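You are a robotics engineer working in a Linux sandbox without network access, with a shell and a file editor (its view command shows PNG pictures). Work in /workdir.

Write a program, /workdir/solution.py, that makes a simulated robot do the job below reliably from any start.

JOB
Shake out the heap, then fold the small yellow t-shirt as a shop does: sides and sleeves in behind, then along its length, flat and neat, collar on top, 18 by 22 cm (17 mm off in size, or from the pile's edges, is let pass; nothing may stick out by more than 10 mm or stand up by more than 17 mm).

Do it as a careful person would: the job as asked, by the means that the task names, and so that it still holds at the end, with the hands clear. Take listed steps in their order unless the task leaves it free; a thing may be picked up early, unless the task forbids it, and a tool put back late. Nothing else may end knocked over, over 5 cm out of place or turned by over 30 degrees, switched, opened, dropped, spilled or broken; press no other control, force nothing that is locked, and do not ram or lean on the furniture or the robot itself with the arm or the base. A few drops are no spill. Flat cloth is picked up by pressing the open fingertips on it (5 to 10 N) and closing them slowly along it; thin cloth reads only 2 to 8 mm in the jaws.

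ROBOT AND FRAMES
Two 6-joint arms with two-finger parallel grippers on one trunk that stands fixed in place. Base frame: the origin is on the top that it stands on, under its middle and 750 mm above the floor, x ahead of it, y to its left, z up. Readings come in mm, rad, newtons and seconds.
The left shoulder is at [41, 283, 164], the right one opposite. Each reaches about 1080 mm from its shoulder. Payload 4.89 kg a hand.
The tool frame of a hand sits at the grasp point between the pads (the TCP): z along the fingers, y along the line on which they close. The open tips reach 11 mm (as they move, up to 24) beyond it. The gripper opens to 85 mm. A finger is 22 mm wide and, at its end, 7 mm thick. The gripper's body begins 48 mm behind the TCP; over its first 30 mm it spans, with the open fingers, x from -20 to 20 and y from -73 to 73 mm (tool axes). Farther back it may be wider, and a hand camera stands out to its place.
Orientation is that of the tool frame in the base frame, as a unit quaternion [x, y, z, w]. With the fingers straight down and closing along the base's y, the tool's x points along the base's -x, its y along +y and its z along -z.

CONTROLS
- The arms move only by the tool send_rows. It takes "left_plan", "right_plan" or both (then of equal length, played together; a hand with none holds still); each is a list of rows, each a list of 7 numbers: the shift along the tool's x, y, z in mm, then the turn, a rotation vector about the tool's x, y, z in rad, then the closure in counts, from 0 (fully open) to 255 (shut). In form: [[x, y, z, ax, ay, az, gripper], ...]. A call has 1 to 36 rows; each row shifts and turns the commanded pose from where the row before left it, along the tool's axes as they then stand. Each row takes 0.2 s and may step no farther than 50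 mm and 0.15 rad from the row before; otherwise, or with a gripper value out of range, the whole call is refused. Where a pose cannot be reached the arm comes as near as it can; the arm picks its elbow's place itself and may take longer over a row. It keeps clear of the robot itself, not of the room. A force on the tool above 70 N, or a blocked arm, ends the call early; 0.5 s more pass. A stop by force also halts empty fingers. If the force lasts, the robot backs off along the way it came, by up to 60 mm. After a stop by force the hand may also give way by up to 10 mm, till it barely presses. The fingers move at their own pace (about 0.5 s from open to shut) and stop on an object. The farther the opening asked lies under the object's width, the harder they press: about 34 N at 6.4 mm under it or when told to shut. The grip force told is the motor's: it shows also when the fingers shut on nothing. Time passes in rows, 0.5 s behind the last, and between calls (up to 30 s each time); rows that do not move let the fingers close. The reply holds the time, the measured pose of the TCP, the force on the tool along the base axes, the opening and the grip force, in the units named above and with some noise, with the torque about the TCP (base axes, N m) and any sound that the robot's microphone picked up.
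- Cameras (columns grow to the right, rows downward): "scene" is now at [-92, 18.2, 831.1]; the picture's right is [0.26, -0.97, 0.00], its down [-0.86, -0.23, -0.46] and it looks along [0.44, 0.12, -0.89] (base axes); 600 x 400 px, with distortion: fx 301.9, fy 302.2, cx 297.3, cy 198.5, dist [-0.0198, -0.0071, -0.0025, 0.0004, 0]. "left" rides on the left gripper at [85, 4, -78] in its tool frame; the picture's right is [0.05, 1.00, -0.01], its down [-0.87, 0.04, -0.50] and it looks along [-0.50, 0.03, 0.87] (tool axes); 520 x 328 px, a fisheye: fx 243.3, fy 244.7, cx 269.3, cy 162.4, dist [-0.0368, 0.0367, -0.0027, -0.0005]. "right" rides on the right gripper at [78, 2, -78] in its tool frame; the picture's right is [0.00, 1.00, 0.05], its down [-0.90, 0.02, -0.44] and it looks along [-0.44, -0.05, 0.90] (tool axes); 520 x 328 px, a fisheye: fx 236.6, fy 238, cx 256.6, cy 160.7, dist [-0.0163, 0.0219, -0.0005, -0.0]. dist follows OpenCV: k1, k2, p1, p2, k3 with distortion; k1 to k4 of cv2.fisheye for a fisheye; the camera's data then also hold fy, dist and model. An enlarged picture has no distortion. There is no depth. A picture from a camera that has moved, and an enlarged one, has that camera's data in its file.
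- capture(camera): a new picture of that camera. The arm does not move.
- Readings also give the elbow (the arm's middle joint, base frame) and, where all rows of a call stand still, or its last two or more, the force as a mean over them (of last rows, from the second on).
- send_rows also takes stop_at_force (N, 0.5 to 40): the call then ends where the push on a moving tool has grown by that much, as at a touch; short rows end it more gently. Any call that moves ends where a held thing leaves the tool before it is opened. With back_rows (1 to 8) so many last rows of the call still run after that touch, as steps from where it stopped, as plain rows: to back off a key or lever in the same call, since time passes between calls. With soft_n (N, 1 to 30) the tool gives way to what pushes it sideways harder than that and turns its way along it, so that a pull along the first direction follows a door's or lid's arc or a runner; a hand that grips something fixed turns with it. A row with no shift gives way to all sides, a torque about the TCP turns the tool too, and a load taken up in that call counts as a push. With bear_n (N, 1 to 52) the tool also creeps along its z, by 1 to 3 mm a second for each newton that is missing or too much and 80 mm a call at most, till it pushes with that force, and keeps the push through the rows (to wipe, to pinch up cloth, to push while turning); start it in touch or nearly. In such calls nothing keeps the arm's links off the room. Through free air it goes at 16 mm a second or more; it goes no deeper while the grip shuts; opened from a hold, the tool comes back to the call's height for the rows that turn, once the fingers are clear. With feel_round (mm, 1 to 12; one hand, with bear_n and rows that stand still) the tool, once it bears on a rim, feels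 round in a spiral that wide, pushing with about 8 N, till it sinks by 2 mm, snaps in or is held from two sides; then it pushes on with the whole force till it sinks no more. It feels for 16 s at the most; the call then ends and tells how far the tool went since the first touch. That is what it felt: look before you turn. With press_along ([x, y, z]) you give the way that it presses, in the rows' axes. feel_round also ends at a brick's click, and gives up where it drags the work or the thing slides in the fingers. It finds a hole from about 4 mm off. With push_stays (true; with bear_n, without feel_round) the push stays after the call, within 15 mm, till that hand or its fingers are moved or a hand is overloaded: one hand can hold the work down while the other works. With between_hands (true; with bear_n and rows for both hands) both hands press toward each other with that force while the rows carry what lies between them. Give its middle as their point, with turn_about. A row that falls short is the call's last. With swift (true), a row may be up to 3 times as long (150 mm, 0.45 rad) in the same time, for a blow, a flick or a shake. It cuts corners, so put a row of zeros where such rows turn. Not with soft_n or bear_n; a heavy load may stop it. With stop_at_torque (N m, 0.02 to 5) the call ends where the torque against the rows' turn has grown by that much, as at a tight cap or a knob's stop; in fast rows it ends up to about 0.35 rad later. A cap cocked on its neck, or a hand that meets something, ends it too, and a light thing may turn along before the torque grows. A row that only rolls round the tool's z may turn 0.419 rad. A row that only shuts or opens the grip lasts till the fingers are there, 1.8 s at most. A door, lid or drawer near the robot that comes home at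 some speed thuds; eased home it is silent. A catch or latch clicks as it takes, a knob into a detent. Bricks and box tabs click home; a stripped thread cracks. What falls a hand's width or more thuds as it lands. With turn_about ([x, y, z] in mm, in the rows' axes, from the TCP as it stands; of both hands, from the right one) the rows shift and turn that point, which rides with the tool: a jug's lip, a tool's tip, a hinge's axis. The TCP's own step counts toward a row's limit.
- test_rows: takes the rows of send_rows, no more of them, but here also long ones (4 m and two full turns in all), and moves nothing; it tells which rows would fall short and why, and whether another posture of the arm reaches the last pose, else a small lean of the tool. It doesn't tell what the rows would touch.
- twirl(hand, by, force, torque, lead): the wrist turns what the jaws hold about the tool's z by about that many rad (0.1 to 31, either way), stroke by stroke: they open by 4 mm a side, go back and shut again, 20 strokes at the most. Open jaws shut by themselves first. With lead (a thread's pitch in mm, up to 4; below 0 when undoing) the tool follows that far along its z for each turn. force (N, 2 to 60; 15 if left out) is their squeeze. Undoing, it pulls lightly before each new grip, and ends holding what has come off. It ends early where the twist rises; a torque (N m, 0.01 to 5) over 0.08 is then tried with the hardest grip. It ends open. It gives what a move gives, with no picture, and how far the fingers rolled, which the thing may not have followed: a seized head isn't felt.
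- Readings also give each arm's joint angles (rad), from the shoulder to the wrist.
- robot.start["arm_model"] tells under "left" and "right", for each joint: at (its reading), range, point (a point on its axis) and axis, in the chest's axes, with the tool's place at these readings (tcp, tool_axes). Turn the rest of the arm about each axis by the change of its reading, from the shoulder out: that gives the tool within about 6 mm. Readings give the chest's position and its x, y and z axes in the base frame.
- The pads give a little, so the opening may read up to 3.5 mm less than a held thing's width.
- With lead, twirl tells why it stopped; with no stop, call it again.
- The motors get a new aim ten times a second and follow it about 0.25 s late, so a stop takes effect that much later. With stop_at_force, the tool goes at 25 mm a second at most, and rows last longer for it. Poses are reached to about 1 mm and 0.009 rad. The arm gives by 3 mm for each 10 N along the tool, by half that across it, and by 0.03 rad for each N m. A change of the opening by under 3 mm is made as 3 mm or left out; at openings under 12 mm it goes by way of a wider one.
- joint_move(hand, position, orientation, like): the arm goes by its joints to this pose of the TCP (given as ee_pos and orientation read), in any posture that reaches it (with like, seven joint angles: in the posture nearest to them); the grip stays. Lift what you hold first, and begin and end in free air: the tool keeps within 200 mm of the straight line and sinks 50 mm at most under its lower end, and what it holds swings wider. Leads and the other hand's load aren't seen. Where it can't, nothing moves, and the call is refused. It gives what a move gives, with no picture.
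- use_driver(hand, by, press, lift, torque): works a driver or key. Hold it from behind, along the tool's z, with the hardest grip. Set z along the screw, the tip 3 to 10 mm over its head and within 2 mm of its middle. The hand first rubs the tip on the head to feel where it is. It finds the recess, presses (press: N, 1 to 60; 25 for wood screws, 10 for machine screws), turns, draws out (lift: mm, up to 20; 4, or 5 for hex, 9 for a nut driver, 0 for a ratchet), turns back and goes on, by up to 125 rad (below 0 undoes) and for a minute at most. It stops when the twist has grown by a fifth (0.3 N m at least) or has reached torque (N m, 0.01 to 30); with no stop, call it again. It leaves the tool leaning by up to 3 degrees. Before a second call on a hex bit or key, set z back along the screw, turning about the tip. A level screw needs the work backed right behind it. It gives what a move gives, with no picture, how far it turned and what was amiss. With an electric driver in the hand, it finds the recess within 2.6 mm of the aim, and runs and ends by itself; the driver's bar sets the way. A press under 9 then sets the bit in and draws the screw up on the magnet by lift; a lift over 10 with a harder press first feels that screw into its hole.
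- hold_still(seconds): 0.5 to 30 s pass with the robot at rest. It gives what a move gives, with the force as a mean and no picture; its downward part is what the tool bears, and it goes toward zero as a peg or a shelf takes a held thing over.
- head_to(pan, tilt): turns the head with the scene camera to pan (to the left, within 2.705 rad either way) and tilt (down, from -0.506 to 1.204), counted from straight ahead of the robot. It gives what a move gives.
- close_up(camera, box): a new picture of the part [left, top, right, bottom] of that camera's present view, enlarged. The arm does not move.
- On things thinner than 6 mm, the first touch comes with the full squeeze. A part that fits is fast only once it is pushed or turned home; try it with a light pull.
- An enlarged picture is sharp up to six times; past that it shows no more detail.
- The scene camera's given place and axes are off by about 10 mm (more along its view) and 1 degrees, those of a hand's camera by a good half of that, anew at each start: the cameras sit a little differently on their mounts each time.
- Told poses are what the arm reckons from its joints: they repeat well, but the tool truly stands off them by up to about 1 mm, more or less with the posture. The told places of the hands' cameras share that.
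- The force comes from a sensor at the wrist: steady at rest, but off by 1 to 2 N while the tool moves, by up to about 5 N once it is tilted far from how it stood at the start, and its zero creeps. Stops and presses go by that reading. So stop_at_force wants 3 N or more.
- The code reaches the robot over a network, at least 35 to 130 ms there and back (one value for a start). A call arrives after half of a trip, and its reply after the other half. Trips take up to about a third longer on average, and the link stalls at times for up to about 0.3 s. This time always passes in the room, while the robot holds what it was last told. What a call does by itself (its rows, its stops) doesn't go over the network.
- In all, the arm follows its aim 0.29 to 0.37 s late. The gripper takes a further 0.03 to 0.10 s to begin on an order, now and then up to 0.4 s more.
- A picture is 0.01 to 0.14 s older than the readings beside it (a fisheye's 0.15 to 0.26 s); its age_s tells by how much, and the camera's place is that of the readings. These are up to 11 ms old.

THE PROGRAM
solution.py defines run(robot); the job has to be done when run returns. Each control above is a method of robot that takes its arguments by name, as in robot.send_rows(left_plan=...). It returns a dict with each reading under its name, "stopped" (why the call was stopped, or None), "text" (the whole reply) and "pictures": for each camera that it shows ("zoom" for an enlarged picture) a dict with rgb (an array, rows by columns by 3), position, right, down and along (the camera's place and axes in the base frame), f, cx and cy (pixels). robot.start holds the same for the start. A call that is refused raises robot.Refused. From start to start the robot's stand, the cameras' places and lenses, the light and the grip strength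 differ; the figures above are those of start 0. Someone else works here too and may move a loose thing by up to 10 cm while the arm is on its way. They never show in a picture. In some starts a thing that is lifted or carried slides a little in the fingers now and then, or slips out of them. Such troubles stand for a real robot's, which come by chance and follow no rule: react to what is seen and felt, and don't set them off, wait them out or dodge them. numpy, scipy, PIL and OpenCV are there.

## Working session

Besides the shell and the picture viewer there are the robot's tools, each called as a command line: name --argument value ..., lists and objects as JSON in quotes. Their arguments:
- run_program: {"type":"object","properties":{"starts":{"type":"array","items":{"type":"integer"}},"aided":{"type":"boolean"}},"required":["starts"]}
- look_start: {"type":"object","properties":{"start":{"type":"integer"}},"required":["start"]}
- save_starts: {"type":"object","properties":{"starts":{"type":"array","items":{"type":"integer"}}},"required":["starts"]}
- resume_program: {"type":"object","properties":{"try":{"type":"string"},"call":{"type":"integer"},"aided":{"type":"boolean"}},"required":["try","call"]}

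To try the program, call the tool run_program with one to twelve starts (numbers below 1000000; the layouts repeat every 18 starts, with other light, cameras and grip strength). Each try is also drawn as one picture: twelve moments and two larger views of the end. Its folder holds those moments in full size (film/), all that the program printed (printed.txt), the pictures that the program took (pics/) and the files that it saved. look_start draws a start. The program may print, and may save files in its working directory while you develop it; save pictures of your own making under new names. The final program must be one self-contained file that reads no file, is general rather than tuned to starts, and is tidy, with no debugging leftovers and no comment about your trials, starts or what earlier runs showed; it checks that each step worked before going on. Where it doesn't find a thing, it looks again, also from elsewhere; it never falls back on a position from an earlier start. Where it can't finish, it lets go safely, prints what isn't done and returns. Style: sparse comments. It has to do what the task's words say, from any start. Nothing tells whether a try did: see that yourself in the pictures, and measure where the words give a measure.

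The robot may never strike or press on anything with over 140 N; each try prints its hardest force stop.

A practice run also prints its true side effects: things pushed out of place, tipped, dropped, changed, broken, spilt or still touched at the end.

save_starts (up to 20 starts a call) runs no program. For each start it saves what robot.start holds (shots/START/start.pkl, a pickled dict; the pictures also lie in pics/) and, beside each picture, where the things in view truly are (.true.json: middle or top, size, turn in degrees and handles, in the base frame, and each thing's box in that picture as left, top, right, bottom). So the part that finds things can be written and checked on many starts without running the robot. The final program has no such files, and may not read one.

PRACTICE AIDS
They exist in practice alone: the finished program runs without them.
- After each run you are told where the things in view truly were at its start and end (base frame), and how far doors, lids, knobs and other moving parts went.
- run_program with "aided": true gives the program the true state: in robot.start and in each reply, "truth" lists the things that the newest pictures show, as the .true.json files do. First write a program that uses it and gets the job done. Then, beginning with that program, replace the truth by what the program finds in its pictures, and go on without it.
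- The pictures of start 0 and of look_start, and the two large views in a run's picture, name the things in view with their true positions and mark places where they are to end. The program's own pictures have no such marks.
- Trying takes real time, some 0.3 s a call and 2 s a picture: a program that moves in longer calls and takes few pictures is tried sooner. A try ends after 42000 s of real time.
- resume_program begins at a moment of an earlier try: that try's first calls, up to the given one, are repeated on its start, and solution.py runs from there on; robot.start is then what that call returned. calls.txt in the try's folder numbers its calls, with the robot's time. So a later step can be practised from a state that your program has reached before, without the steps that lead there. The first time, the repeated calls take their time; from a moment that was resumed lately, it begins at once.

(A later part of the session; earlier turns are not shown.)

```bash
cd /workdir && cat dev/c_bench.py
```

```text
# ---------------------------------------------------------------- the work place

HEAD_TILT = 1.0
TRAVEL = 380.0
PRESS = 6.0
HELD = 1.2


class Grip:
    """A pinch that ends at `spot`; the open fingers stand `offset` from it, tilted about their closing line."""

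    def __init__(self, spot, yaw, opening=36.0, offset=None, tilt=0.0):
        self.spot, self.yaw, self.opening, self.tilt = np.asarray(spot, float), yaw, opening, tilt
        self.offset = 5 * heading(yaw) if offset is None else offset

    @classmethod
    def at_edge(cls, edge, outward, bite):
        """The inner finger stays put `bite` within the edge while the outer one sweeps the edge up to it."""
        opening = bite + 9
        return cls(edge - bite * outward, angle_of(perp(outward)), opening, outward * (opening / 2 - 2))

    def facing(self, yaw, tilt):
        return Grip(self.spot, yaw, self.opening, self.offset, tilt)

    def shut(self, z):
        return pose(self.spot, z + 11 * abs(np.sin(self.tilt)), self.yaw, self.tilt * heading(self.yaw))

    def way(self, table):
        return [moved(self.shut(table), self.offset, up, self.opening, seconds) for up, seconds in ((120, 0), (20, 0), (1.5, 0.3))]


def retreat(now, opening=28.0):
    """Opens, draws back along the fingers and rises."""
    back, up = -unit(now[LEAN]) * np.sin(norm(now[LEAN])), np.cos(norm(now[LEAN]))
    loose = moved(now, 3 * back, 4 + abs(back @ perp(heading(now[YAW]))) * opening / 2, opening, 0.3)
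    clear = moved(loose, 45 * back, 45 * up, seconds=0.3)
    return [loose, moved(loose, 4 * back, 4 * up, seconds=0.3), clear, pose(clear, clear[2] + 80, now[YAW], opening=opening)]


def with_retreat(ways):
    return {h: way + retreat(way[-1])[2:] for h, way in ways.items()}


class Bench:
    """The table, the camera over it, and the basic things that the hands do there."""

    def __init__(self, robot):
        self.robot = robot
        self.rig = Rig(robot)
        self.grid = Grid(2.0, (-120.0, 860.0), (-600.0, 600.0))
        self.correction = np.zeros(6)
        self.z = 0.0
        self.camera = self.tone = self.top = self.brink = self.clear = self.free = None
        self.rest = {h: pose((410, SIDE[h] * 190), 340, -SIDE[h] * 0.8, opening=36) for h in HANDS}
        self.aside = {h: pose((420, SIDE[h] * 430), 340, -SIDE[h] * 0.8, opening=36) for h in HANDS}

    def corrected(self, pic, correction=None):
        correction = self.correction if correction is None else correction
        turn = Rot.from_rotvec(correction[:3])
        axes = {name: turn.apply(pic[name]) for name in ("right", "down", "along")}
        return {**pic, **axes, "position": pic["position"] + correction[3:]}

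    def overview(self):
        self.camera = self.corrected(self.robot.capture(camera="scene")["pictures"]["scene"])
        return self.camera

    def enlarged(self, points, margin):
        uv = project(self.camera, points).reshape(-1, 2)
        height, width = self.camera["rgb"].shape[:2]
        low = np.clip(uv.min(0) - margin, 0, (width - 20, height - 20))
        high = np.clip(uv.max(0) + margin, low + 20, (width, height))
        reply = self.robot.close_up(camera="scene", box=[int(v) for v in (*low, *high)])
        note_truth(reply)  #D
        return self.corrected(reply["pictures"]["zoom"])

    def map_table(self, pic):
        polygon, self.tone = find_table(pic, self.z)
        self.top = self.grid.fill(polygon)
        self.brink = self.grid.depth(self.top)
        xy = self.grid.xy
        clear = norm(xy) > 60
        free = self.top & ~((xy[..., 0] < 90) & (np.abs(xy[..., 1]) < 35))
        for h, arm in self.rig.arm.items():
            clear &= np.abs(xy - arm.base[:2]).max(-1) > 100
            _, middles, radii = arm.posture(self.rest[h][None])
            for middle, radius in zip(middles[0], radii):
                gain = (pic["position"][2] - self.z) / max(pic["position"][2] - middle[2], 1)
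                if gain < 2:
                    shadow = pic["position"] + gain * (middle - pic["position"])
                    free &= norm(xy - shadow[:2]) > gain * radius
        self.clear, self.free = self.grid.depth(clear), self.grid.depth(free & clear)

    def on_table(self, spot):
        return self.grid.sample(self.brink, spot) > 12

    def survey(self):
        """Finds the table, its height by touch, and the camera's true place from the fingertips."""
        self.robot.head_to(pan=0.0, tilt=HEAD_TILT)
        self.rig.go({h: [moved(self.rest[h], opening=0)] for h in HANDS}, TRAVEL)
        first = self.overview()
        self.map_table(first)
        marks, heights, tried = [], [], []
        for _ in range(3):
            for lift, wish in ((140, (170, 150)), (45, (500, 260))):
                marks += self.show_fingertips(lift, wish, tried)
            heights += self.touch_table()
            self.park(opening=0)
            lowest = sorted(heights)[:2]
            if len(marks) >= 3 and len(lowest) == 2 and lowest[1] - lowest[0] < 2.5:
                break
        if not heights:
            raise Setback("the table's top was not felt")
        self.z = float(np.mean([z for z in heights if z < min(heights) + 2.5]))

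        def errors(c, used):
            seen = [(project(self.corrected(pic, c), tip) - pixel) * norm(tip - pic["position"]) / pic["f"]
                    for pic, tip, pixel in used]
            return np.concatenate([c[:3] / 0.02, c[3:] / 12, *seen])

        subsets = [used for count in range(max(len(marks) - 2, 0), len(marks) + 1)
                   for used in itertools.combinations(marks, count)]
        fits = [least_squares(errors, np.zeros(6), x_scale=[0.01] * 3 + [10] * 3, args=(used,)) for used in subsets]
        self.correction = min(fits, key=lambda fit: fit.cost - 5 * len(fit.fun)).x
        log("survey", heights, np.round(self.correction, 4).tolist(), errors(self.correction, marks)[6:])  #D
        self.map_table(self.corrected(first))

    def show_fingertips(self, lift, wish, tried):
        pic = self.overview()
        cloth = find_cloth(self.grid.view(pic, self.z), self.tone, self.top)
        clear = np.minimum(self.free, -self.grid.depth(cloth) - (70 if lift < 100 else 0))
        eye = pic["position"]
        backs = self.grid.xy[::10, ::10][clear[::10, ::10] > 40]
        spots = backs + (eye[:2] - backs) * lift / eye[2]
        ways = {}
        for h in HANDS:
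            for spot in spots[np.argsort(norm(spots - np.multiply(wish, (1, SIDE[h]))))][:200]:
                toward = unit(eye[:2] - spot)
                shown = pose(spot, lift, angle_of(-toward), 0.45 * toward)
                way = [moved(shown, up=160 - lift), shown]
                if all(norm(spot - old) > 30 for old in tried) and self.rig.room({**ways, h: way}) > 10:
                    ways[h] = way
                    tried.append(spot)
                    break
        if ways:
            self.rig.go(ways, TRAVEL)
        marks = []
        for h in ways:
            tcp = np.array(self.rig.reading[h + "_ee_pos"])
            turn = Rot.from_quat(self.rig.reading[h + "_orientation"])
            tip = tcp + turn.apply(TIP * UP)
            zoom = self.enlarged(tip, 34)
            offset, match = fingertip_offset(zoom, tcp, turn)
            log("tip", h, tip, offset, match)  #D
            if match > 0.52:
                marks.append((zoom, tip, project(zoom, tip) + offset))
        return marks

    def touch_table(self):
        rig, heights = self.rig, []
        for h in HANDS:
            if rig.pose[h][2] < 100:
                rig.go({h: [pose(rig.pose[h], 20, rig.pose[h][YAW])]})
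                if rig.go({h: [moved(rig.pose[h], up=-45)]}, 12, ramp=0, stop_at_force=4) and rig.pose[h][2] < 15:
                    heights.append(float(rig.pose[h][2]))
        return heights

    def park(self, first=None, opening=36.0):
        """Brings the hands, after the ways `first`, to where they hide nothing."""
        rig = self.rig
        if first is None:
            if all(norm(rig.pose[h][:3] - self.rest[h][:3]) < 5 for h in HANDS):
                return
            first = {h: [pose(p, max(p[2], self.z + 130), p[YAW], opening=p[OPENING])] for h, p in rig.pose.items()}
        start = {h: first[h][-1] for h in HANDS}
        rest = {h: moved(self.rest[h], opening=opening) for h in HANDS}
        options = [{h: [rest[h]] for h in HANDS}]
        options += [{h: [self.aside[h]] * 2 + [rest[h]], OTHER[h]: [start[OTHER[h]]] + [rest[OTHER[h]]] * 2} for h in HANDS]
        ways = max(options, key=lambda ways: min(rig.room(ways, start), 3))
        rig.go({h: first[h] + ways[h] for h in HANDS}, TRAVEL)

    def look(self, thickness=3.0):
        """Parks the hands and finds the shirt; if it isn't seen, looks again with the arms swung aside."""
        self.park()
        for _ in range(2):
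            rough = find_cloth(self.grid.view(self.overview(), self.z), self.tone, self.top)
            if rough.sum() * self.grid.cell ** 2 > 6000:
                ring = self.grid.outline(rough)
                pic = self.enlarged(np.column_stack([ring, np.full(len(ring), self.z)]), 10)
                rgb = self.grid.view(pic, self.z + thickness)
                mask = find_cloth(rgb, self.tone, self.top)
                if mask.sum() > 0.8 * rough.sum():
                    keep(self, pic)  #D
                    return Sight(self.grid, rgb, mask)
            self.rig.go({h: [self.aside[h]] for h in HANDS}, TRAVEL)
        raise Setback("the shirt is not in sight")

    def with_idle(self, ways):
        """Sends a hand that has no way of its own aside."""
        count = len(next(iter(ways.values())))
        return {h: ways.get(h, [self.aside[h]] * count) for h in HANDS}

    def share_out(self, grips, then, tilts=(0.0,)):
        """Gives each grip a hand, a turn and a tilt, so that the way `then(hand, grips by hand)` can follow."""
        rig, best = self.rig, (0.0, None, None)
        for hands in ([(h,) for h in HANDS] if len(grips) == 1 else [HANDS, HANDS[::-1]]):
            given, choices = dict(zip(hands, grips)), []
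            for h, grip in given.items():
                bearing = rig.arm[h].bearing(grip.spot)
                twist = wrap(grip.yaw - bearing, np.pi)
                choices.append([])
                for turn, tilt in itertools.product((twist, twist - np.copysign(np.pi, twist)), tilts):
                    g = grip.facing(bearing + turn, tilt)
                    after = then(h, {**given, h: g})
                    keys = [self.rest[h]] + g.way(self.z)[::2] + after
                    room, *spheres = rig.hull(h, keys + retreat(keys[-1])[2:] * bool(keys[-1][2] < 100))
                    effort = 0.03 * abs(g.yaw - self.rest[h][YAW]) + norm(g.spot - self.rest[h][:2]) / 10000 + 2 * tilt ** 2
                    if room > 0:
                        choices[-1].append((room, effort + 0.3 * abs(tilt), spheres, g, after))
                if not choices[-1]:
                    break
            for chosen in itertools.product(*choices):
                rooms, efforts, hulls, held, ways = zip(*chosen)
                if 2 + min(*rooms, 20) / 20 - sum(efforts) <= best[0]:
                    continue
                idle = OTHER[hands[0]]
                other = hulls[1] if len(hulls) == 2 else rig.arm[idle].posture(self.aside[idle][None])[1:]
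                room = min(*rooms, gap(*hulls[0], *other))
                ease = 2 + min(room, 20) / 20 - sum(efforts)
                if room > 0 and ease > best[0]:
                    best = (ease, dict(zip(hands, held)), dict(zip(hands, ways)))
        return best

    def pinch(self, held, by_touch=False, layers=0.0):
        rig = self.rig
        if by_touch:
            rig.go(self.with_idle({h: [moved(g.way(self.z)[0], up=20), moved(g.way(self.z)[1], up=15)]
                                   for h, g in held.items()}), TRAVEL)
            rig.go({h: g.way(self.z)[2:] for h, g in held.items()}, 25, ramp=0, stop_at_force=PRESS)
        else:
            rig.go(self.with_idle({h: g.way(self.z + layers) for h, g in held.items()}), TRAVEL)
        status("down")  #D
        shut = [0, 0, 0, 0.2, 0.4, 0.6, 0.8, 1]
        stopped = rig.play({h: [moved(rig.pose[h], -s * g.offset, opening=(1 - s) * g.opening) for s in shut]
                            for h, g in held.items()}, bear_n=PRESS)
        status("pinched")  #D
        if stopped:
            raise Setback(stopped)
        self.check_hold(held)

    def check_hold(self, hands):
        for h in hands:
            if self.rig.width(h) < HELD:
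                raise Setback(f"the {h} hand holds no cloth")

    def let_go(self, hands, opening=28.0):
        now = self.rig.pose
        self.park({h: retreat(now[h], opening) if h in hands else [now[h]] * 4 for h in HANDS})

    def put_down(self):
        """Lowers whatever is still held onto the table and lets go."""
        rig = self.rig
        holding = [h for h in HANDS if rig.pose[h][OPENING] < 1 and rig.width(h) >= HELD]
        try:
            if holding:
                rig.go({h: [moved(rig.pose[h], up=min(self.z + 90 - rig.pose[h][2], 1))] for h in holding})
        finally:
            self.let_go(HANDS, 50.0)
```

```bash
cd /workdir && cat dev/d_job.py
```

```text
# ---------------------------------------------------------------- folding

WIDTH, LENGTH = 180.0, 220.0
ACROSS, UPWARD = np.eye(2)


class Frame:
    """The shirt's own axes on the table: across from its middle line, and up from its hem."""

    def __init__(self, origin, axis):
        self.origin, self.axis = origin, unit(axis)
        self.across = -perp(self.axis)

    @classmethod
    def of(cls, vertices):
        def mean(part):
            return (vertices[vertex(part, 1)] + vertices[vertex(part, -1)]) / 2
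        return cls(mean(HEM), mean(NECK) - mean(HEM))

    def to_table(self, points):
        points = np.asarray(points, float)
        return self.origin + points[..., :1] * self.across + points[..., 1:] * self.axis

    def to_shirt(self, points):
        return (points - self.origin) @ np.stack([self.across, self.axis], 1)

    def edge(self, sight, starts, way):
        """Where lines from the starts leave the outline for the last time, all in the shirt's axes."""
        points = np.asarray(starts, float)[:, None] + np.arange(400.0, 0, -1)[:, None] * way
        last = (sight.inside(self.to_table(points)) > 0).argmax(1)
        return points[np.arange(len(points)), last] + way / 2

    def side(self, sight, side, heights):
        return self.edge(sight, np.outer(heights, UPWARD), side * ACROSS)[:, 0]

    def centred(self, heights, middles):
        slope, offset = np.polyfit(heights, middles, 1)
        return Frame(self.to_table((offset, 0)), self.axis + slope * self.across)


def arc(start, line, outward, table, style, lean, steps):
    """The way of a hand that folds what it holds over the line through `line`."""
    rise, bend, layers = style
    radius = (start[:2] - line) @ outward
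    turn = 2 * wrap(angle_of(perp(outward)) - start[YAW], np.pi)
    end = table + layers + 9 * np.sin(lean) + 11 * np.sin(norm(start[LEAN]))
    way = []
    for share in np.arange(1, steps + 1) / steps:
        gone = (2 * radius - bend) * (1 - np.cos(np.pi * share)) / 2
        z = start[2] + share * (end - start[2]) + rise * radius * np.sin(np.pi * share)
        way.append(pose(start[:2] - gone * outward, z, start[YAW] + share * turn,
                        start[LEAN] + share * lean * outward, seconds=2.0 / steps))
    return way


SIDE_FOLD = (0.8, 7.0, 9.0)
LEANS = (0.7, 0.4, 0.1)
TILTS = (0.0, 0.2, -0.2, 0.4, -0.4)
SIDE_HEIGHTS = np.arange(30.0, 361, 15)


class Folder:
    def __init__(self, bench):
        self.bench, self.rig = bench, bench.rig

    def plan(self, grips, line, outward, style, steps):
        z, best = self.bench.z, (0.0, None, None)
        for lean in LEANS:
            loss = 1.5 * (LEANS[0] - lean)
            if best[0] < 2.8 - loss:
                ease, held, ways = self.bench.share_out(
                    grips, lambda h, held: arc(held[h].shut(z + 2), line, outward, z, style, lean, steps), TILTS)
                if held and ease - loss > best[0]:
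                    best = (ease - loss, held, ways)
        return best

    def side_plan(self, frame, side, hem, cuff, steps=8):
        outward = side * frame.across
        grips = [Grip.at_edge(frame.to_table(hem), outward, VAR["hem_bite"]), Grip.at_edge(frame.to_table(cuff), outward, 30)]
        return self.plan(grips, frame.origin + outward * WIDTH / 2, outward, SIDE_FOLD, steps)

    def length_plan(self, frame, shoulders, line, steps=8):
        grips = [Grip.at_edge(edge, frame.axis, VAR["shoulder_bite"]) for edge in frame.to_table(shoulders)]
        return self.plan(grips, frame.to_table((0, line)), frame.axis, (VAR["rise"], 14.0, 14.0), steps)

    def ease(self, frame, side):
        """How freely the arms could go on folding a shirt that lay there with that side still open."""
        first = self.side_plan(frame, side, (HALF[HEM] + (0, 16)) * (side, 1), HALF[CUFF_TOP] * (side, 1), 2)[0]
        return first and min(first, self.length_plan(frame, [(68, 412), (-68, 412)], 208, 2)[0])

    def carry_out(self, plan, sight, layers=0.0):
        _, held, ways = plan
        if not held:
            raise Setback("the fold is out of reach")
        show(sight, None, [g.spot for g in held.values()] + [w[-1][:2] for w in ways.values()], "fold %.1f %s" % (norm(ways["left"][-1][LEAN]), [g.tilt for g in held.values()]))  #D
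        self.bench.pinch(held, layers=layers)
        snap(self.bench)  #D
        self.rig.go(ways, 170)
        status("folded")  #D
        snap(self.bench)  #D
        self.bench.check_hold(held)
        self.bench.let_go(held)

    def half_folded(self, fit):
        """The frame and the open side of a shirt that lies flat on its front with one side folded in, else None."""
        if fit is None or fit.crease is None or fit.sight.print is not None:
            return None
        sight, frame = fit.sight, Frame.of(fit.flat)
        if abs(fit.crease[1] @ frame.across) < 0.98:
            return None
        side = np.sign(fit.crease[1] @ frame.across)
        frame = frame.centred(SIDE_HEIGHTS, frame.side(sight, -side, SIDE_HEIGHTS) + side * WIDTH / 2)
        crease = -side * frame.side(sight, -side, SIDE_HEIGHTS) - WIDTH / 2
        body = side * frame.side(sight, side, SIDE_HEIGHTS[SIDE_HEIGHTS < 200])
        hem = frame.edge(sight, [(side * x, 100) for x in range(-75, 130, 15)], -UPWARD)[:, 1]
        reach, top = (frame.to_shirt(sight.ring) * (side, 1)).max(0)
        log("half", fit.misfit, "crease", crease.astype(int), "body", body.astype(int), "hem", hem.astype(int), reach, top)  #D
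        if np.abs(crease).max() < 14 and abs(body.mean() - HALF[WAIST, 0]) < 22 and np.ptp(body) < 25 and np.ptp(hem) < 40 and reach - body[-1] > 60:
            return frame, side
        return None

    def fold(self, sight, frame, side):
        ring = frame.to_shirt(sight.ring) * (side, 1)
        reach = ring[:, 0].max()
        cuff = (side * reach, ring[ring[:, 0] > reach - 25, 1].mean())
        width = frame.side(sight, side, [35])[0]
        hem = frame.edge(sight, [(width - side * 18, 100)], -UPWARD)[0, 1] + 16
        self.carry_out(self.side_plan(frame, side, (frame.side(sight, side, [hem])[0], hem), cuff), sight)

        sight = self.bench.look(5)
        sides = [frame.side(sight, s, SIDE_HEIGHTS) for s in (side, -side)]
        log("strip", *[s.astype(int) for s in sides])  #D
        frame = frame.centred(SIDE_HEIGHTS, np.mean(sides, 0))
        top = frame.to_shirt(sight.ring)[:, 1].max()
        shoulders = frame.edge(sight, [(68, 250), (-68, 250)], UPWARD)
        self.carry_out(self.length_plan(frame, shoulders, top - 216), sight, 2.5)
        sight = self.bench.look(10)
        p = frame.to_shirt(sight.ring); log("packet", top, p.min(0), p.max(0))  #D
        show(sight, None, [], "end", [frame.to_table([(-90, top - 216), (90, top - 216), (90, top - 436), (-90, top - 436)])])  #D
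        side_views(self.bench, sight.middle)  #D


# ---------------------------------------------------------------- shaking out

HANG_AT = np.array([300.0, 0.0])
LONGEST = 540.0
DRAG = 30.0
UNKNOWN_BY_ONE = np.array([(-30, -40), (30, -40), (100, 300), (50, 460), (-50, 460), (-100, 300)], float)
SIDE_GRIPS = HALF[[HEM, CUFF_TOP]] + [(-24, 20), (-29, 0)]
# Corners worth holding together: two parts, whether on the same side (1) or not (-1), and how good that is.
PAIRS = [(HEM, CUFF_TOP, 1, 3.0), (HEM, CUFF_TOP, -1, 1.8), (HEM, HEM, -1, 1.5), (CUFF_TOP, CUFF_TOP, -1, 1.6),
         (HEM, NECK, 1, 1.2), (HEM, NECK, -1, 1.1), (SHOULDER, SHOULDER, -1, 0.9), (CUFF_TOP, NECK, -1, 1.0)]


class Hold:
    """Cloth carried by one or both hands, on a line that runs from the right hand to the left one."""

    def __init__(self, held, inward):
        self.hands = [h for h in HANDS if h in held]
        spots = [held[h].spot for h in self.hands]
        self.middle = np.mean(spots, 0)
        self.span = norm(spots[0] - spots[-1])
        line = spots[0] - spots[-1] if len(spots) == 2 else perp(inward)
        self.angle = np.pi / 2 + wrap(angle_of(line) - np.pi / 2)
        self.twist = {h: held[h].yaw - self.angle for h in self.hands}
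        self.twist = {h: t - wrap(t, np.pi) for h, t in self.twist.items()}

    def ways(self, stages):
        """Stages are (middle, z, angle of the line, lean)."""
        return {h: [pose(middle + SIDE[h] * heading(angle) * self.span / 2, z, angle + self.twist[h], lean)
                    for middle, z, angle, lean in stages] for h in self.hands}


def hanging(points, spots):
    """Points of the pattern as (toward the first spot, down from the hands) when it is held at two spots."""
    along, middle = unit(spots[0] - spots[1]), spots.mean(0)
    below = perp(along) * np.sign(perp(along) @ (PATTERN_MIDDLE - middle))
    return (points - middle) @ np.stack([along, below], 1)


def hanging_shape(spots, span):
    if span == 0:
        return UNKNOWN_BY_ONE
    if spots is None:
        drop = np.clip(650 - 0.7 * span, 280, 440)
        points = np.array([(190, 0.6 * drop), (110, drop), (-110, drop), (-190, 0.6 * drop)])
    else:
        points = hanging(PATTERN, spots)
        points[:, 1] = np.abs(points[:, 1])
    points = np.vstack([points, (span / 2, -35), (-span / 2, -35)])
    return cv2.convexHull(points.astype(np.float32))[:, 0].astype(float)


class Spreader:
    """Lifts the shirt by the best places in sight, shakes it and lays it out again."""

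    def __init__(self, bench, folder):
        self.bench, self.rig, self.folder = bench, bench.rig, folder
        self.last_spots = []
        self.history = []

    def known_holds(self, fit):
        """(worth, name, grips, their places in the pattern)."""
        holds = []
        for (first, second, same, worth), side in itertools.product(PAIRS, (1, -1)):
            parts = [(first, side), (second, same * side)]
            spots = PATTERN[[vertex(*part) for part in parts]]
            corners = [fit.point(*part) for part in parts]
            if not all(fit.single(spot) and abs(fit.sight.inside(c)) < 25 for spot, c in zip(spots, corners)):
                continue
            worth += min(fit.shows(spot, 35) for spot in spots) - fit.misfit / 300
            errors = [fit.sleeve_error(s) for part, s in parts if part == CUFF_TOP]
            worth -= sum(errors) / 80
            if (first, second, same) == (HEM, CUFF_TOP, 1): log("sleeve", errors[0], corners[1])  #D
            if (first, second, same) == (HEM, CUFF_TOP, 1) and errors[0] < 30:
                holds.append((worth, "side", self.side_grips(fit, side), SIDE_GRIPS * (side, 1)))
            else:
                spots = spots + [20 * unit(PATTERN_MIDDLE - spot) for spot in spots]
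                holds.append((worth, (first, second, same), self.tip_grips(fit.sight, *corners), spots))
        return holds

    @staticmethod
    def side_grips(fit, side):
        grips, ring = [], fit.sight.ring
        outward = perp(unit(SIDE_GRIPS[0] - SIDE_GRIPS[1]))
        for part, spot, pointing in zip((HEM, CUFF_TOP), SIDE_GRIPS, [(0.7, -0.7), (0.97, 0.25)]):
            axes, guess = fit.axes_at(part, side), fit.point(part, side)
            corner = ring[(ring @ (pointing @ axes) - 0.25 * norm(ring - guess) - 99 * (norm(ring - guess) > 45)).argmax()]
            spot = fit.sight.nearest(corner + (spot - HALF[part] + 2 * np.array(pointing)) @ axes, 12)
            grips.append(Grip.at_edge(spot + 27 * outward @ axes, outward @ axes, 27))
        return grips

    @staticmethod
    def tip_grips(sight, *tips):
        spots = [sight.nearest(tip, 13) for tip in tips]
        along = spots[0] - (spots[1] if len(spots) == 2 else sight.middle)
        return [Grip(spot, angle_of(along), 40.0) for spot in spots]

    def tips(self, sight):
        """Corners that stick out of the outline, with how sharply they do."""
        ring = sight.ring
        sharp = ((2 * ring - np.roll(ring, 10, 0) - np.roll(ring, -10, 0)) * normals_of(ring, 10)).sum(1) / 2
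        peaks = np.flatnonzero((sharp == ndimage.maximum_filter1d(sharp, 17, mode="wrap")) & (sharp > 8))
        return [(ring[i], sharp[i], sight.normals[i]) for i in peaks
                if self.bench.grid.sample(self.bench.free, sight.nearest(ring[i], 13)) > -30]

    def blind_holds(self, sight):
        tips, holds = self.tips(sight), []
        for (a, sharp_a, _), (b, sharp_b, _) in itertools.combinations(tips, 2):
            again = len(self.last_spots) == 2 and all(norm(np.array(self.last_spots) - p).min() < 80 for p in (a, b))
            if norm(a - b) > 390 and not again:
                holds.append((0.3 + (norm(a - b) + 2 * (sharp_a + sharp_b)) / 2000, "ends", self.tip_grips(sight, a, b), None))
        for tip, sharp, outward in tips:
            hidden = max(outward @ unit(tip - self.bench.camera["position"][:2]) - 0.2, 0) * (sight.cover < 0.35)
            again = any(norm(tip - old) < 100 for old in self.last_spots)
            worth = (norm(tip - sight.middle) + 3 * sharp - 120 * hidden - 150 * again) / 2000
            holds.append((worth, "tip", self.tip_grips(sight, tip), None))
        return holds + [(-3.0, "middle", [Grip(sight.nearest(sight.middle, 25), 0.0, 40.0)], None)]

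    def choose(self, sight, fit):
        holds = (self.known_holds(fit) if fit else []) + self.blind_holds(sight)
        holds.sort(key=lambda hold: 0.6 * self.history[-3:].count(hold[1]) * (hold[3] is not None) - hold[0])
        log("holds", [(round(h[0], 1), h[1]) for h in holds[:6]])  #D
        for _, name, grips, spots in holds:
            if all(self.bench.on_table(g.spot) for g in grips):
                _, held, ways = self.bench.share_out(grips, lambda h, held: self.lift_ways(held, sight, spots)[h], TILTS)
                if held:
                    self.history.append(name)
                    return name, held, ways, spots if spots is None or next(iter(held)) == "left" else spots[::-1]
        raise Setback("no part of the shirt is in reach")

    def step(self, sight, fit):
        """Tells whether the shirt was laid out by one of its sides, with that side folded in."""
        name, held, ways, spots = self.choose(sight, fit)
        self.last_spots = [g.spot for g in held.values()]
        show(sight, fit, self.last_spots, str(name))  #D
        self.bench.pinch(held, by_touch=sight.cover < 0.55)
        self.rig.go(ways)
        self.bench.check_hold(held)
        hold = Hold(held, sight.middle - self.last_spots[0])
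        hold.middle = self.hang_place()
        if len(held) == 2:
            hold.angle, hold.span = np.pi / 2, self.stretch(LONGEST if spots is None else norm(spots[0] - spots[1]) + (VAR["extra"] if name in ("side", (0, 4, 1)) else 25))
            log("span", hold.span, spots is not None and norm(spots[0] - spots[1]))  #D
            if spots is not None and hold.span < norm(spots[0] - spots[1]) - 30:
                name, spots = "ends", None
        self.shake(hold)
        ways = self.plan_side_lay(hold, spots) if name == "side" else self.plan_lay(hold, spots)
        self.rig.go(ways, 230)
        status("laid")  #D
        if name == "side": snap(self.bench)  #D
        self.last_spots = [self.rig.pose[h][:2] for h in held]
        self.bench.check_hold(held)
        self.bench.let_go(held)
        return name == "side"

    def hang_place(self):
        line = np.stack([np.arange(220.0, HANG_AT[0] + 60, 10), np.zeros(14)], 1)
        return line[np.minimum(self.bench.grid.sample(self.bench.free, line), 220).argmax()]

    def lift_ways(self, held, sight, spots):
        hold = Hold(held, sight.middle - next(iter(held.values())).spot)
        z = self.bench.z
        first = {h: pose(g.spot + 0.3 * (sight.middle - hold.middle), z + 150, g.yaw) for h, g in held.items()}
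        height = hanging_shape(spots, hold.span)[:, 1].max() + 45
        if len(held) == 2:
            hold.span = max(hold.span - 15, 170) if spots is None else min(norm(spots[0] - spots[1]), hold.span + 20)
        top = hold.ways([(self.hang_place(), z + height, np.pi / 2 if len(held) == 2 else hold.angle, np.zeros(2))])
        return {h: [first[h]] + top[h] for h in held}

    def stretch(self, most):
        """Draws the hands apart, no farther than the cloth lets them; gives the span to go on with."""
        rig, taut = self.rig, None
        spare = most - (rig.pose["left"][1] - rig.pose["right"][1])
        if spare > 4:
            taut = rig.go({h: [moved(rig.pose[h], (0, SIDE[h] * spare / 2))] for h in HANDS}, 25, ramp=0, stop_at_force=3.2)
        status("stretched")  #D
        self.bench.check_hold(HANDS)
        return rig.pose["left"][1] - rig.pose["right"][1] - 15 if taut else most

    def shake(self, hold):
        z = self.rig.pose[hold.hands[0]][2]
        swings = [(0, 0), (60, 0), (-60, 30), (70, -20), (-60, 30), (40, 0), (0, 0)]
        stages = [(hold.middle + (ahead, 0), z + up, hold.angle, np.zeros(2)) for ahead, up in swings]
        stopped = self.rig.play(hold.ways(stages), swift=True)
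        if stopped:
            raise Setback(stopped)
        self.bench.check_hold(hold.hands)

    def front_in_sight(self):
        """Whether the hanging shirt turns its print to the camera."""
        tops = np.array([self.rig.pose[h][:3] for h in HANDS])
        sheet = np.vstack([tops, tops[::-1] - 330 * UP])
        pic = self.bench.enlarged(sheet, 45)
        within = cv2.fillConvexPoly(np.zeros(pic["rgb"].shape[:2], np.uint8), project(pic, sheet).astype(np.int32), 1) > 0
        cloth = find_cloth(pic["rgb"], self.bench.tone, within)
        log("front", find_print(pic["rgb"], cloth & within, 40).sum())  #D
        return find_print(pic["rgb"], cloth & within, 40).any()

    def places(self, hold, shape, lying, prefer=0):
        """Where the cloth could be drawn out, best first, as (worth, the hands' middle at the end, their line, travel)."""
        bench, two = self.bench, len(hold.hands) == 2
        drop = shape[:, 1].max() + DRAG
        hang = np.linspace((shape[:, 0].min(), drop), (shape[:, 0].max(), drop), 12)
        middles = bench.grid.xy[::8, ::8][bench.free[::8, ::8] > 70]
        middles = middles[norm(middles - HANG_AT) < 300]
        options = []
        for turn in np.radians(np.arange(-80, 81, 8) if two else np.arange(-180, 180, 15)):
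            for sign in (1, -1) if two else (-1,):
                line = heading(hold.angle + turn)
                travel = sign * perp(line)
                axes = np.array([line, -travel])
                ends = middles - lying.mean(0) @ axes

                def least(field, points):
                    return bench.grid.sample(field, ends[:, None] + points @ axes).min(1)

                clear = np.min([least(bench.free, spaced(lying, 35)), least(bench.clear, spaced(shape, 35)),
                                least(bench.clear, hang) - 10, least(bench.brink, hang[3:-3]) + 90], 0)
                awkward = 4 * abs(turn) + 45 * (sign == -prefer) if two else 25 * abs(travel[0]) + 2 * abs(turn)
                worth = np.minimum(clear, 35) - 0.04 * norm(middles - (330, 0)) - awkward
                order = np.argsort(-worth)
                options += [(worth[i], ends[i], hold.angle + turn, travel) for i in [*order[:8], *order[8:80:4]]]
        return sorted(options, key=lambda option: -option[0])

    def lay_ways(self, hold, drop, end, angle, travel, lean):
        path = [(drop + DRAG, drop + 30, 0), (drop + DRAG - 8, drop, 0), (0.5 * drop + 12, 0.5 * drop, 0.3),
                (50, 32, 1), (0, 14, 1)]
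        return hold.ways([(end - before * travel, self.bench.z + up, angle, -share * lean * travel) for before, up, share in path])

    def plan_lay(self, hold, spots):
        shape = hanging_shape(spots, hold.span)
        for worth, *place in self.places(hold, shape, shape):
            for lean in (0.5, 0.2):
                ways = self.lay_ways(hold, shape[:, 1].max(), *place, lean)
                if self.rig.room(with_retreat(ways)) > 5:
                    log("lay", worth, *place)  #D
                    return ways
        raise Setback("there is no room to lay the shirt out")

    def plan_side_lay(self, hold, spots):
        """Lays the shirt out, on its front if there is room for that, and folds the held side in."""
        side = np.sign(spots[0, 0])
        pattern = hanging(PATTERN, spots)
        lying = hanging(np.minimum(PATTERN * (side, 1), (WIDTH / 2, np.inf)) * (side, 1), spots)
        best = (-np.inf, None)
        for worth, end, angle, travel in self.places(hold, pattern, lying, 1 if self.front_in_sight() else -1):
            if worth <= best[0] + 3:
                break
            laid = self.lay_ways(hold, pattern[:, 1].max(), end, angle, travel, 0.0)
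            if self.rig.room(laid) < 5:
                continue
            frame = Frame.of(end + pattern @ np.array([heading(angle), -travel]))
            held_side = np.sign(travel @ frame.across)
            outward, last = held_side * frame.across, {h: way[-1] for h, way in laid.items()}
            for lean in LEANS:
                folded = {h: arc(last[h], frame.origin + outward * WIDTH / 2, outward, self.bench.z, SIDE_FOLD, lean, 8)
                          for h in HANDS}
                if self.rig.room(with_retreat(folded), last) > 5:
                    worth -= 30 * (LEANS[0] - lean)
                    if worth > best[0]:
                        worth -= np.interp(self.folder.ease(frame, -held_side), (0, 1, 2.8), (100, 40, 0))
                    if worth > best[0]:
                        best = (worth, {h: laid[h] + [moved(last[h], seconds=0.3)] + folded[h] for h in HANDS})
                        VAR["planned"] = (worth, end, angle, travel, lean, frame.origin, frame.axis)  #D
                    break
        if not best[1]:
            raise Setback("there is no room to lay the shirt out")
        log("side lay", *VAR["planned"])  #D
        return best[1]


def run(robot):
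    bench = Bench(robot)
    begin(robot, bench)  #D
    bench.survey()
    folder = Folder(bench)
    spreader = Spreader(bench, folder)
    by_side = False
    for _ in range(6):
        try:
            sight = bench.look()
            fit = best_fit(sight, [None] + sight.creases()) if sight.cover > 0.48 else None
            log("look", sight.cover, fit and fit.misfit)  #D
            ready, by_side = by_side and folder.half_folded(fit), False
            if ready:
                folder.fold(sight, *ready)
                return
            by_side = spreader.step(sight, fit)
        except Setback as trouble:
            log("SETBACK", trouble, bench.rig.reading["text"][-1200:].replace("\n", "|"))  #D
            bench.put_down()
    show(bench.look(), None, [], "gave up")  #D
```

```bash
cd /workdir && cat dev/draw.py dev/dbg.py dev/var.py dev/ed.py dev/lk.py dev/mont.py dev/t2.py dev/fake.py; ls runs | tail -30; ls runs/011_start9 runs/011_start9/*/ | head -100
```

```text
def draw(sight, fit=None, marks=(), text="", lines=()):
    g = sight.grid; K = 2
    im = cv2.resize(sight.rgb[..., ::-1], None, fx=K, fy=K, interpolation=cv2.INTER_CUBIC)
    px = lambda p: np.round((g.pixel(p) + 0.5) * K - 0.5).astype(np.int32)
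    for p in px(sight.ring[::2]): cv2.circle(im, tuple(p.tolist()), 1, (255, 0, 0), -1)
    if fit is not None:
        pts, _, over = fit.edge()
        for p, m, o in zip(px(pts), fit.matched, over): cv2.circle(im, tuple(p.tolist()), 2, (0, 120, 0) if m else (255, 0, 255) if o else (0, 0, 255), -1)
        for part, name in ((HEM, "H"), (CUFF_TOP, "C"), (NECK, "N")):
            for s in (1, -1): cv2.putText(im, name, tuple(px(fit.point(part, s)).tolist()), 0, .7, (0, 0, 0), 2)
        text = "mis %.0f %s" % (fit.misfit, text)
    if sight.print is not None: cv2.circle(im, tuple(px(sight.print).tolist()), 14, (255, 255, 0), 2)
    for m in marks: cv2.drawMarker(im, tuple(px(m).tolist()), (0, 0, 200), cv2.MARKER_TILTED_CROSS, 18, 3)
    for l in lines: cv2.polylines(im, [px(np.array(l))], True, (255, 255, 255), 1)
    c = px((sight.ring.min(0) + sight.ring.max(0)) / 2); R = int(290 * K / g.cell)
    im = cv2.copyMakeBorder(im, R, R, R, R, cv2.BORDER_CONSTANT)[c[1]:c[1] + 2 * R, c[0]:c[0] + 2 * R].copy()
    t = "cov %.2f %s" % (sight.cover, text)
    cv2.putText(im, t, (4, im.shape[0] - 10), 0, .7, (0, 0, 0), 4); cv2.putText(im, t, (4, im.shape[0] - 10), 0, .7, (255, 255, 255), 2)
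    return im

import time, pickle, traceback
_T0 = time.time()
_RIG = []
def log(*a):
    def f(v):
        if isinstance(v, np.ndarray): return np.round(v, 1).tolist()
        if isinstance(v, (float, np.floating)): return round(float(v), 2)
        return v
    with open("log.txt", "a") as o:
        print("[%5.1f|%4d]" % (_RIG[0].reading["clock"] if _RIG else 0, time.time() - _T0), *map(f, a), file=o)
def status(tag):
    r = _RIG[0].reading
    log(tag, *["%s %s F%s w%s" % (h[0], r[h + "_ee_pos"], r[h + "_ft_force"], r[h + "_width"]) for h in HANDS], (r["stopped"] or "")[:40])
_N = [0, 0]
VAR = {}
def begin(robot, bench):
    _RIG.append(bench.rig)
    k = int(round(robot.start["pictures"]["scene"]["f"] * 10)) if "scene" in robot.start["pictures"] else 0
    VAR.update(variant(k)); log("variant", VAR)
def note_truth(reply):
    for t in reply.get("truth", [])[:1]:
        if t["lies_open"] > 0.25 or t["top_z"] > 200:
            log("truth", *[str(np.array(t[k]).astype(int).tolist()).replace(" ", "") for k in ("own_corners", "neck")], t["lies_open"], "top", t["top_z"], t["centre"], {k: v for k, v in t.items() if k not in ("own_corners", "neck", "lies_open", "top_z", "centre", "name", "corners")} or "")
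def keep(bench, pic):
    _N[1] += 1
    pickle.dump(dict(pic=pic, z=bench.z, tone=bench.tone, top=np.packbits(bench.top), corr=bench.correction), open("look%02d.pkl" % _N[1], "wb"))
def show(sight, fit, marks, text, lines=()):
    _N[0] += 1; log("ACT", _N[0], text, *marks)
    cv2.imwrite("v%02d.jpg" % _N[0], draw(sight, fit, marks, text, lines))
def snap(bench):
    if VAR.get("snap"):
        for h in HANDS: bench.robot.capture(camera=h)
def side_views(bench, middle):
    rig = bench.rig
    for h in HANDS:
        best = None
        for a in np.radians(np.arange(0, 360, 15)):
            d = heading(a); bearing = rig.arm[h].bearing(middle)
            p = pose(middle - 130 * d, bench.z + 140, bearing + wrap(a - bearing), 0.45 * d, 85)
            if rig.room(bench.with_idle({h: [moved(p, up=80), p]}), bench.rest) > 10:
                s = d @ (0.2, -SIDE[h])
                if not best or s > best[0]: best = (s, p)
        if best:
            rig.go(bench.with_idle({h: [moved(best[1], up=80), best[1]]}), TRAVEL)
            bench.robot.capture(camera=h); bench.park()
def variant(k):
    return dict(hem_bite=[18, 25][k % 2], shoulder_bite=[18, 25][k % 2], rise=[0.55, 0.8][k // 2 % 2], snap=1, extra=[0, 15][k // 4 % 2])
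_run = run
def run(robot):
    try: _run(robot)
    except Exception: log(traceback.format_exc()); status("fail")
A,B,C,D=['/workdir/dev/%s.py'%n for n in ('a_core','b_shirt','c_bench','d_job')]
def sub(f,a,b,n=1):
    s=open(f).read(); assert a in s,(f,a); open(f,'w').write(s.replace(a,b,n))
def between(f,a,b,new):
    s=open(f).read(); i=s.index(a); j=s.index(b,i+1) if b else len(s); open(f,'w').write(s[:i]+new+s[j:])
import sys,pickle,glob; sys.path.insert(0,'/workdir/dev')
from util import *
exec(open('/workdir/solution.py').read())
GRID=Grid(2.0,(-120.0,860.0),(-600.0,600.0))
def lk(run,n):
    d=pickle.load(open(f'/workdir/runs/{run}/look{n:02d}.pkl','rb')); d['top']=np.unpackbits(d['top'])[:GRID.shape[0]*GRID.shape[1]].reshape(GRID.shape)>0; return d
def upright(d,origin,axis,xs=(-280,280),ys=(-40,480),k=1.5,dz=3,grid=True):
    axis=unit(axis); ac=-perp(axis)
    X,Y=np.meshgrid(np.arange(xs[0],xs[1],1/k),np.arange(ys[1],ys[0],-1/k))
    P=origin+X[...,None]*ac+Y[...,None]*axis
    uv=project(d['pic'],np.dstack([P,0*X+d['z']+dz])).astype(np.float32)
    im=cv2.remap(np.ascontiguousarray(d['pic']['rgb'][...,::-1]),uv[...,0],uv[...,1],cv2.INTER_CUBIC)
    if grid:
      for x in range(-250,251,50):
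        for y in range(0,451,50): cv2.drawMarker(im,(int((x-xs[0])*k),int((ys[1]-y)*k)),(255,0,0) if x%100 or y%100 else (0,0,255),cv2.MARKER_CROSS,7,1)
    return im
def see(run,n,dz=3):
    d=lk(run,n); rgb=GRID.view(d['pic'],d['z']+dz); return d,Sight(GRID,rgb,find_cloth(rgb,d['tone'],d['top']))
def upx(p,xs=(-280,280),ys=(-40,480),k=1.5): p=np.asarray(p,float); return np.round(np.stack([(p[...,0]-xs[0])*k,(ys[1]-p[...,1])*k],-1)).astype(np.int32)
import sys,cv2,numpy as np,glob,os
def mont(files,out,cols=3,w=600,h=400):
    ims=[]
    for f in files:
        im=cv2.imread(f) if isinstance(f,str) else f
        s=min(w/im.shape[1],h/im.shape[0]); im=cv2.resize(im,None,fx=s,fy=s,interpolation=cv2.INTER_AREA if s<1 else cv2.INTER_CUBIC)[:h,:w]
        c=np.zeros((h,w,3),np.uint8); c[:im.shape[0],:im.shape[1]]=im
        if isinstance(f,str):
            t=os.path.basename(f)[:-4]
            cv2.putText(c,t,(4,14),0,.45,(0,0,0),3); cv2.putText(c,t,(4,14),0,.45,(255,255,255),1)
        ims.append(c)
    cols=min(cols,len(ims))
    while len(ims)%cols: ims.append(ims[0]*0)
    cv2.imwrite(out,np.vstack([np.hstack(ims[i:i+cols]) for i in range(0,len(ims),cols)]))
if __name__=='__main__':
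    a=sys.argv
    mont(a[4:],'/workdir/m1.png',int(a[1]),int(a[2]),int(a[3]))
exec(open('/workdir/dev/lk.py').read())
import os; os.chdir('/tmp')
class R: pass
ims=[]; VAR.update(variant(0))
for n in map(int,sys.argv[1:]):
    r=R(); r.start=pickle.load(open(f'/workdir/shots/{n}/start.pkl','rb')); b=Bench(r); b.z=-5
    pic=r.start['pictures']['scene']; b.map_table(pic); f=Folder(b); s=Spreader(b,f)
    for front in (0,1):
      for flip in (1,-1):
        spots=SIDE_GRIPS[::flip]; span=norm(spots[0]-spots[1])
        held={h:Grip((300,SIDE[h]*span/2),-SIDE[h]*np.pi/2) for h in HANDS}
        hold=Hold(held,None); b.rig.pose={h:pose(g.spot,480,g.yaw) for h,g in held.items()}
        s.front_in_sight=lambda:front
        im=b.grid.view(pic,b.z)[...,::-1].copy(); t=time.time()
        try:
            w=s.plan_side_lay(hold,spots); worth,end,angle,travel,lean,o,ax=VAR['planned']
            px=lambda p:b.grid.pixel(p).astype(np.int32)
            cv2.polylines(im,[px(Frame(o,ax).to_table(PATTERN))],True,(0,0,255),2)
            for h in w: cv2.polylines(im,[px(np.array(w[h]))],False,(255,0,0),2)
            txt='%d f%d w%.0f l%.1f %.1fs'%(n,front,worth,lean,time.time()-t)
        except Setback: txt='%d none'%n
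        cv2.putText(im,txt,(5,40),0,1.3,(255,255,255),3); ims.append(im)
mont(ims,'/workdir/m1.png',8,240,196)
"""Kinematic stand-in: replays pictures, checks row limits and catches plain bugs."""
import sys,pickle,time,os; sys.path.insert(0,'/workdir/dev')
from util import *
from scipy.spatial.transform import Rotation as Rot
from kin import Arm as KArm
class Fake:
    class Refused(Exception): pass
    def __init__(s,n,shots):
        s.start=pickle.load(open(f'/workdir/shots/{n}/start.pkl','rb')); s.r=dict(s.start); s.shots=shots; s.i=0; s.held=False
        s.k={h:KArm(s.start['arm_model'][h],np.array([0,0,164.])) for h in('left','right')}; s.q={h:s.k[h].at for h in s.k}
    def head_to(s,**k): return s.r
    def hold_still(s,**k): return s.r
    def test_rows(s,**k): return {'text':'every row is in reach'}
    def capture(s,camera): return {'pictures':{camera:s.shots[min(s.i,len(s.shots)-1)]}}
    def close_up(s,camera,box): return {'pictures':{'zoom':s.shots[min(s.i,len(s.shots)-1)]}}
    def send_rows(s,**k):
        r=s.r=dict(s.r); r['stopped']=None
        for h in s.k:
            if h+'_plan' not in k: continue
            p=np.array(r[h+'_ee_pos']); R=Rot.from_quat(r[h+'_orientation']); rows=np.array(k[h+'_plan']); m=3 if k.get('swift') else 1
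            assert len(rows)<=36 and np.linalg.norm(rows[:,:3],axis=1).max()<=50*m and np.linalg.norm(rows[:,3:6],axis=1).max()<=.15*m,rows
            for row in rows:
                p=p+R.apply(row[:3]); R=R*Rot.from_rotvec(row[3:6])
                q=s.k[h].ik(p,R.as_matrix(),s.q[h])
                if q is None: print('IK FAIL',h,p)
                else: s.q[h]=q
                if 'stop_at_force' in k and p[2]<21: r['stopped']='force'; break
            r[h+'_ee_pos']=np.round(p,1).tolist(); r[h+'_orientation']=R.as_quat().tolist(); r[h+'_width']=max(4,round(85-rows[-1,6]/3))
            r[h+'_joint angles']=np.insert(s.q[h],2,0).tolist()
            if 'bear_n' in k: s.held=True
        if s.held and min(r['left_width'],r['right_width'])>20: s.held=False; s.i+=1
        r['clock']+=len(rows)*.2+.7
        return r
if __name__=='__main__':
    os.makedirs('/tmp/f',exist_ok=True); os.chdir('/tmp/f'); os.system('rm -f /tmp/f/*')
    G={}; exec(open('/workdir/solution.py').read(),G)
    n=int(sys.argv[1]); sh=[load(pics(f'006_start{n}','scene')[1]),load(pics(f'006_start{n}')[5]),load(pics(f'006_start{n}')[-1])]
    flat=dict(sh[0]); flat['rgb']=flat['rgb'].copy()
    P=G['turned'](G['PATTERN']-[0,215],-1.3)+[340,20]
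    cv2.fillPoly(flat['rgb'],[np.round(G['project'](flat,np.c_[P,0*P[:,0]])).astype(np.int32)],(230,200,60)); sh.append(flat)
    G['run'](Fake(n,sh)); print(open('log.txt').read())
004_start4
004_start5
004_start6
004_start7
004_start8
004_start9
006_start0
006_start2
006_start3
006_start9
007_start2
008_start2
009_start0
009_start14
009_start3
009_start5
009_start8
009_start9
010_start0
010_start11
010_start3
010_start6
010_start8
010_start9
011_start0
011_start11
011_start3
011_start6
011_start8
011_start9
runs/011_start9:
calls.txt
film
film.png
log.txt
look01.pkl
look02.pkl
look03.pkl
look04.pkl
look05.pkl
look06.pkl
pics
printed.txt
solution.py
v01.jpg
v02.jpg
v03.jpg
v04.jpg
v05.jpg
v06.jpg

runs/011_start9/film/:
00_0s.png
01_4s.png
02_21s.png
03_28s.png
04_39s.png
05_56s.png
06_67s.png
07_91s.png
08_96s.png
09_109s.png
10_122s.png
11_130s.png

runs/011_start9/pics/:
000_left.json
000_left.png
000_right.json
000_right.png
000_scene.json
000_scene.png
003_scene.json
003_scene.png
004_scene.json
004_scene.png
006_zoom.json
006_zoom.png
007_zoom.json
007_zoom.png
008_scene.json
008_scene.png
010_zoom.json
010_zoom.png
011_zoom.json
011_zoom.png
019_scene.json
019_scene.png
020_zoom.json
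020_zoom.png
031_scene.json
031_scene.png
032_zoom.json
032_zoom.png
044_scene.json
044_scene.png
045_zoom.json
045_zoom.png
052_zoom.json
052_zoom.png
056_left.json
056_left.png
057_right.json
057_right.png
060_scene.json
060_scene.png
061_zoom.json
061_zoom.png
065_left.json
065_left.png
066_right.json
066_right.png
068_left.json
068_left.png
069_right.json
069_right.png
072_scene.json
072_scene.png
073_zoom.json
073_zoom.png
076_left.json
076_left.png
077_right.json
077_right.png
080_left.json
080_left.png
081_right.json
081_right.png
083_scene.json
083_scene.png
```

```bash
cd /workdir && cut -c1-420 runs/011_start9/log.txt | tail -32; ls runs/011_start9/pics | tail -14; python3 dev/mont.py 3 600 420 runs/011_start9/v04.jpg runs/011_start9/v05.jpg runs/011_start9/v06.jpg runs/011_start9/pics/076_left.png runs/011_start9/pics/077_right.png runs/011_start9/pics/080_left.png runs/011_start9/pics/081_right.png $(ls runs/011_start9/pics/*.png | tail -3)
```

```text
[ 55.9| 517] span 446.07 False
[ 58.0| 548] lay 32.99 [485.9, -76.5] 1.15 [0.9, -0.4]
[ 62.9| 618] laid l [586.6, 122.0, 29.6] F[-1.0, -0.4, -0.1] w3.2 r [405.7, -285.4, 30.0] F[-0.1, 0.7, 1.1] w5.5 
[ 66.6| 644] truth [[588,121,9],[319,100,-3],[289,-214,-3],[296,-35,4]] [392,-263,12] 0.53 top 36.0 [410.0, -88.0, 3.0] 
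[ 66.6| 644] look 0.59 177.84
[ 66.6| 644] sleeve 6.4 [268.6, -219.2]
[ 66.6| 644] holds [(np.float64(3.3), 'side'), (np.float64(2.0), (0, 4, -1)), (np.float64(1.8), (0, 0, -1)), (np.float64(1.8), (0, 0, -1)), (np.float64(0.6), 'ends'), (np.float64(0.6), 'ends')]
[ 66.6| 644] ACT 3 side [332.0, 84.0] [298.0, -214.0]
[ 69.5| 652] down l [316.2, 86.4, 20.9] F[-0.2, 0.2, 0.6] w36.8 r [281.8, -213.1, 21.1] F[-0.4, 0.4, 1.5] w36.3 
[ 71.8| 678] pinched l [331.2, 84.1, 21.7] F[-3.7, 1.3, 10.4] w2.8 r [297.9, -214.3, 21.4] F[-2.7, -0.5, 10.9] w2.1 
[ 74.9| 708] stretched l [309.5, 151.9, 497.6] F[-0.1, 0.3, -0.9] w2.8 r [308.4, -153.4, 497.4] F[0.1, -0.3, -0.3] w2.1 
[ 74.9| 708] span 304.8 304.8
[ 77.0| 732] truth [[275,225,204],[304,161,464],[305,-155,468],[370,-36,30]] [331,-181,226] 0.17 top 489.0 [316.0, -10.0, 280.0] 
[ 77.0| 732] front 0
[ 77.0| 738] side lay 27.72 [440.3, -144.0] 0.45 [0.4, -0.9] 0.7 [574.7, 52.4] [-1.0, -0.2]
[ 91.6| 915] laid l [562.8, 5.8, 26.0] F[-1.6, 1.7, 0.4] w2.8 r [260.5, 37.6, 26.9] F[-0.3, -0.1, -0.1] w2.1 
[ 96.1| 946] truth [[540,201,7],[576,-14,2],[261,20,1],[238,221,-4]] [183,-11,-3] 0.72 top 45.0 [346.0, 46.0, 3.0] 
[ 96.1| 946] look 0.79 173.27
[ 96.1| 946] half 173.27 crease [-4, -2, -3, -1, -1, 0, 1, 1, 3, 2, 2, 2, 1, 3, 3, 1, 0, 0, 0, -2, -4, -5, -5] body [169, 169, 168, 166, 162, 159, 153, 149, 153, 158, 160, 160] hem [-8, -4, 2, 1, 1, 1, -1, -1, -1, 0, 1, 1, 3, 4] 249.52 426.95
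[ 96.1| 946] ACT 4 fold 0.7 [0.0, 0.0] [531.1, 184.2] [249.2, 217.4] [546.4, 85.4] [287.8, -31.6]
[ 99.5| 957] down l [529.8, 199.1, 20.9] F[-0.8, 0.8, 3.8] w34.0 r [247.3, 234.0, 20.8] F[-0.1, 0.0, 5.7] w37.3 
[101.9| 993] pinched l [531.8, 184.8, 21.4] F[-0.6, 2.0, 5.7] w2.1 r [250.2, 217.1, 21.9] F[-0.7, 1.7, 5.2] w3.2 
[105.3|1066] folded l [548.5, 68.9, 25.8] F[0.8, -1.3, -0.5] w2.1 r [290.4, -47.2, 28.0] F[-1.0, -0.5, 2.6] w3.2 
[108.6|1102] truth [[560,79,2],[576,-14,2],[263,16,1],[279,-31,21]] [180,-12,-3] 0.51 top 42.0 [352.0, 13.0, 4.0] 
[108.6|1102] strip [96, 97, 97, 97, 97, 96, 94, 94, 93, 93, 93, 93, 94, 92, 91, 91, 89, 91, 92, 90, 92, 92, 91] [-85, -86, -86, -86, -88, -89, -91, -93, -93, -92, -92, -94, -94, -95, -95, -95, -96, -94, -94, -91, -87, -85, -86]
[108.6|1102] ACT 5 fold 0.7 [0.0, 0.0] [175.3, 50.7] [220.9, -79.5] [518.9, 109.6] [519.2, -28.3]
[111.6|1117] down l [160.0, 49.0, 22.2] F[-1.0, 0.6, 6.0] w35.2 r [206.5, -82.2, 23.7] F[-0.1, 0.5, 3.1] w36.1 
[113.9|1155] pinched l [174.0, 50.9, 23.0] F[-2.4, -0.1, 6.9] w1.6 r [220.9, -80.0, 23.4] F[-1.5, -0.2, 4.9] w3.2 
[118.3|1229] folded l [535.0, 112.4, 32.9] F[-1.1, 1.2, 0.1] w1.6 r [534.5, -26.0, 31.7] F[-0.9, -0.3, 2.2] w3.2 
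[122.2|1267] truth [[558,81,-1],[574,-17,2],[442,37,9],[393,24,14]] [509,50,21] 0.29 top 46.0 [447.0, 32.0, 11.0] 
[122.2|1267] packet 429.19 [-102.1, -3.1] [99.6, 220.4]
[122.2|1267] ACT 6 end
077_right.json
077_right.png
080_left.json
080_left.png
081_right.json
081_right.png
083_scene.json
083_scene.png
084_zoom.json
084_zoom.png
086_left.json
086_left.png
089_right.json
089_right.png
```

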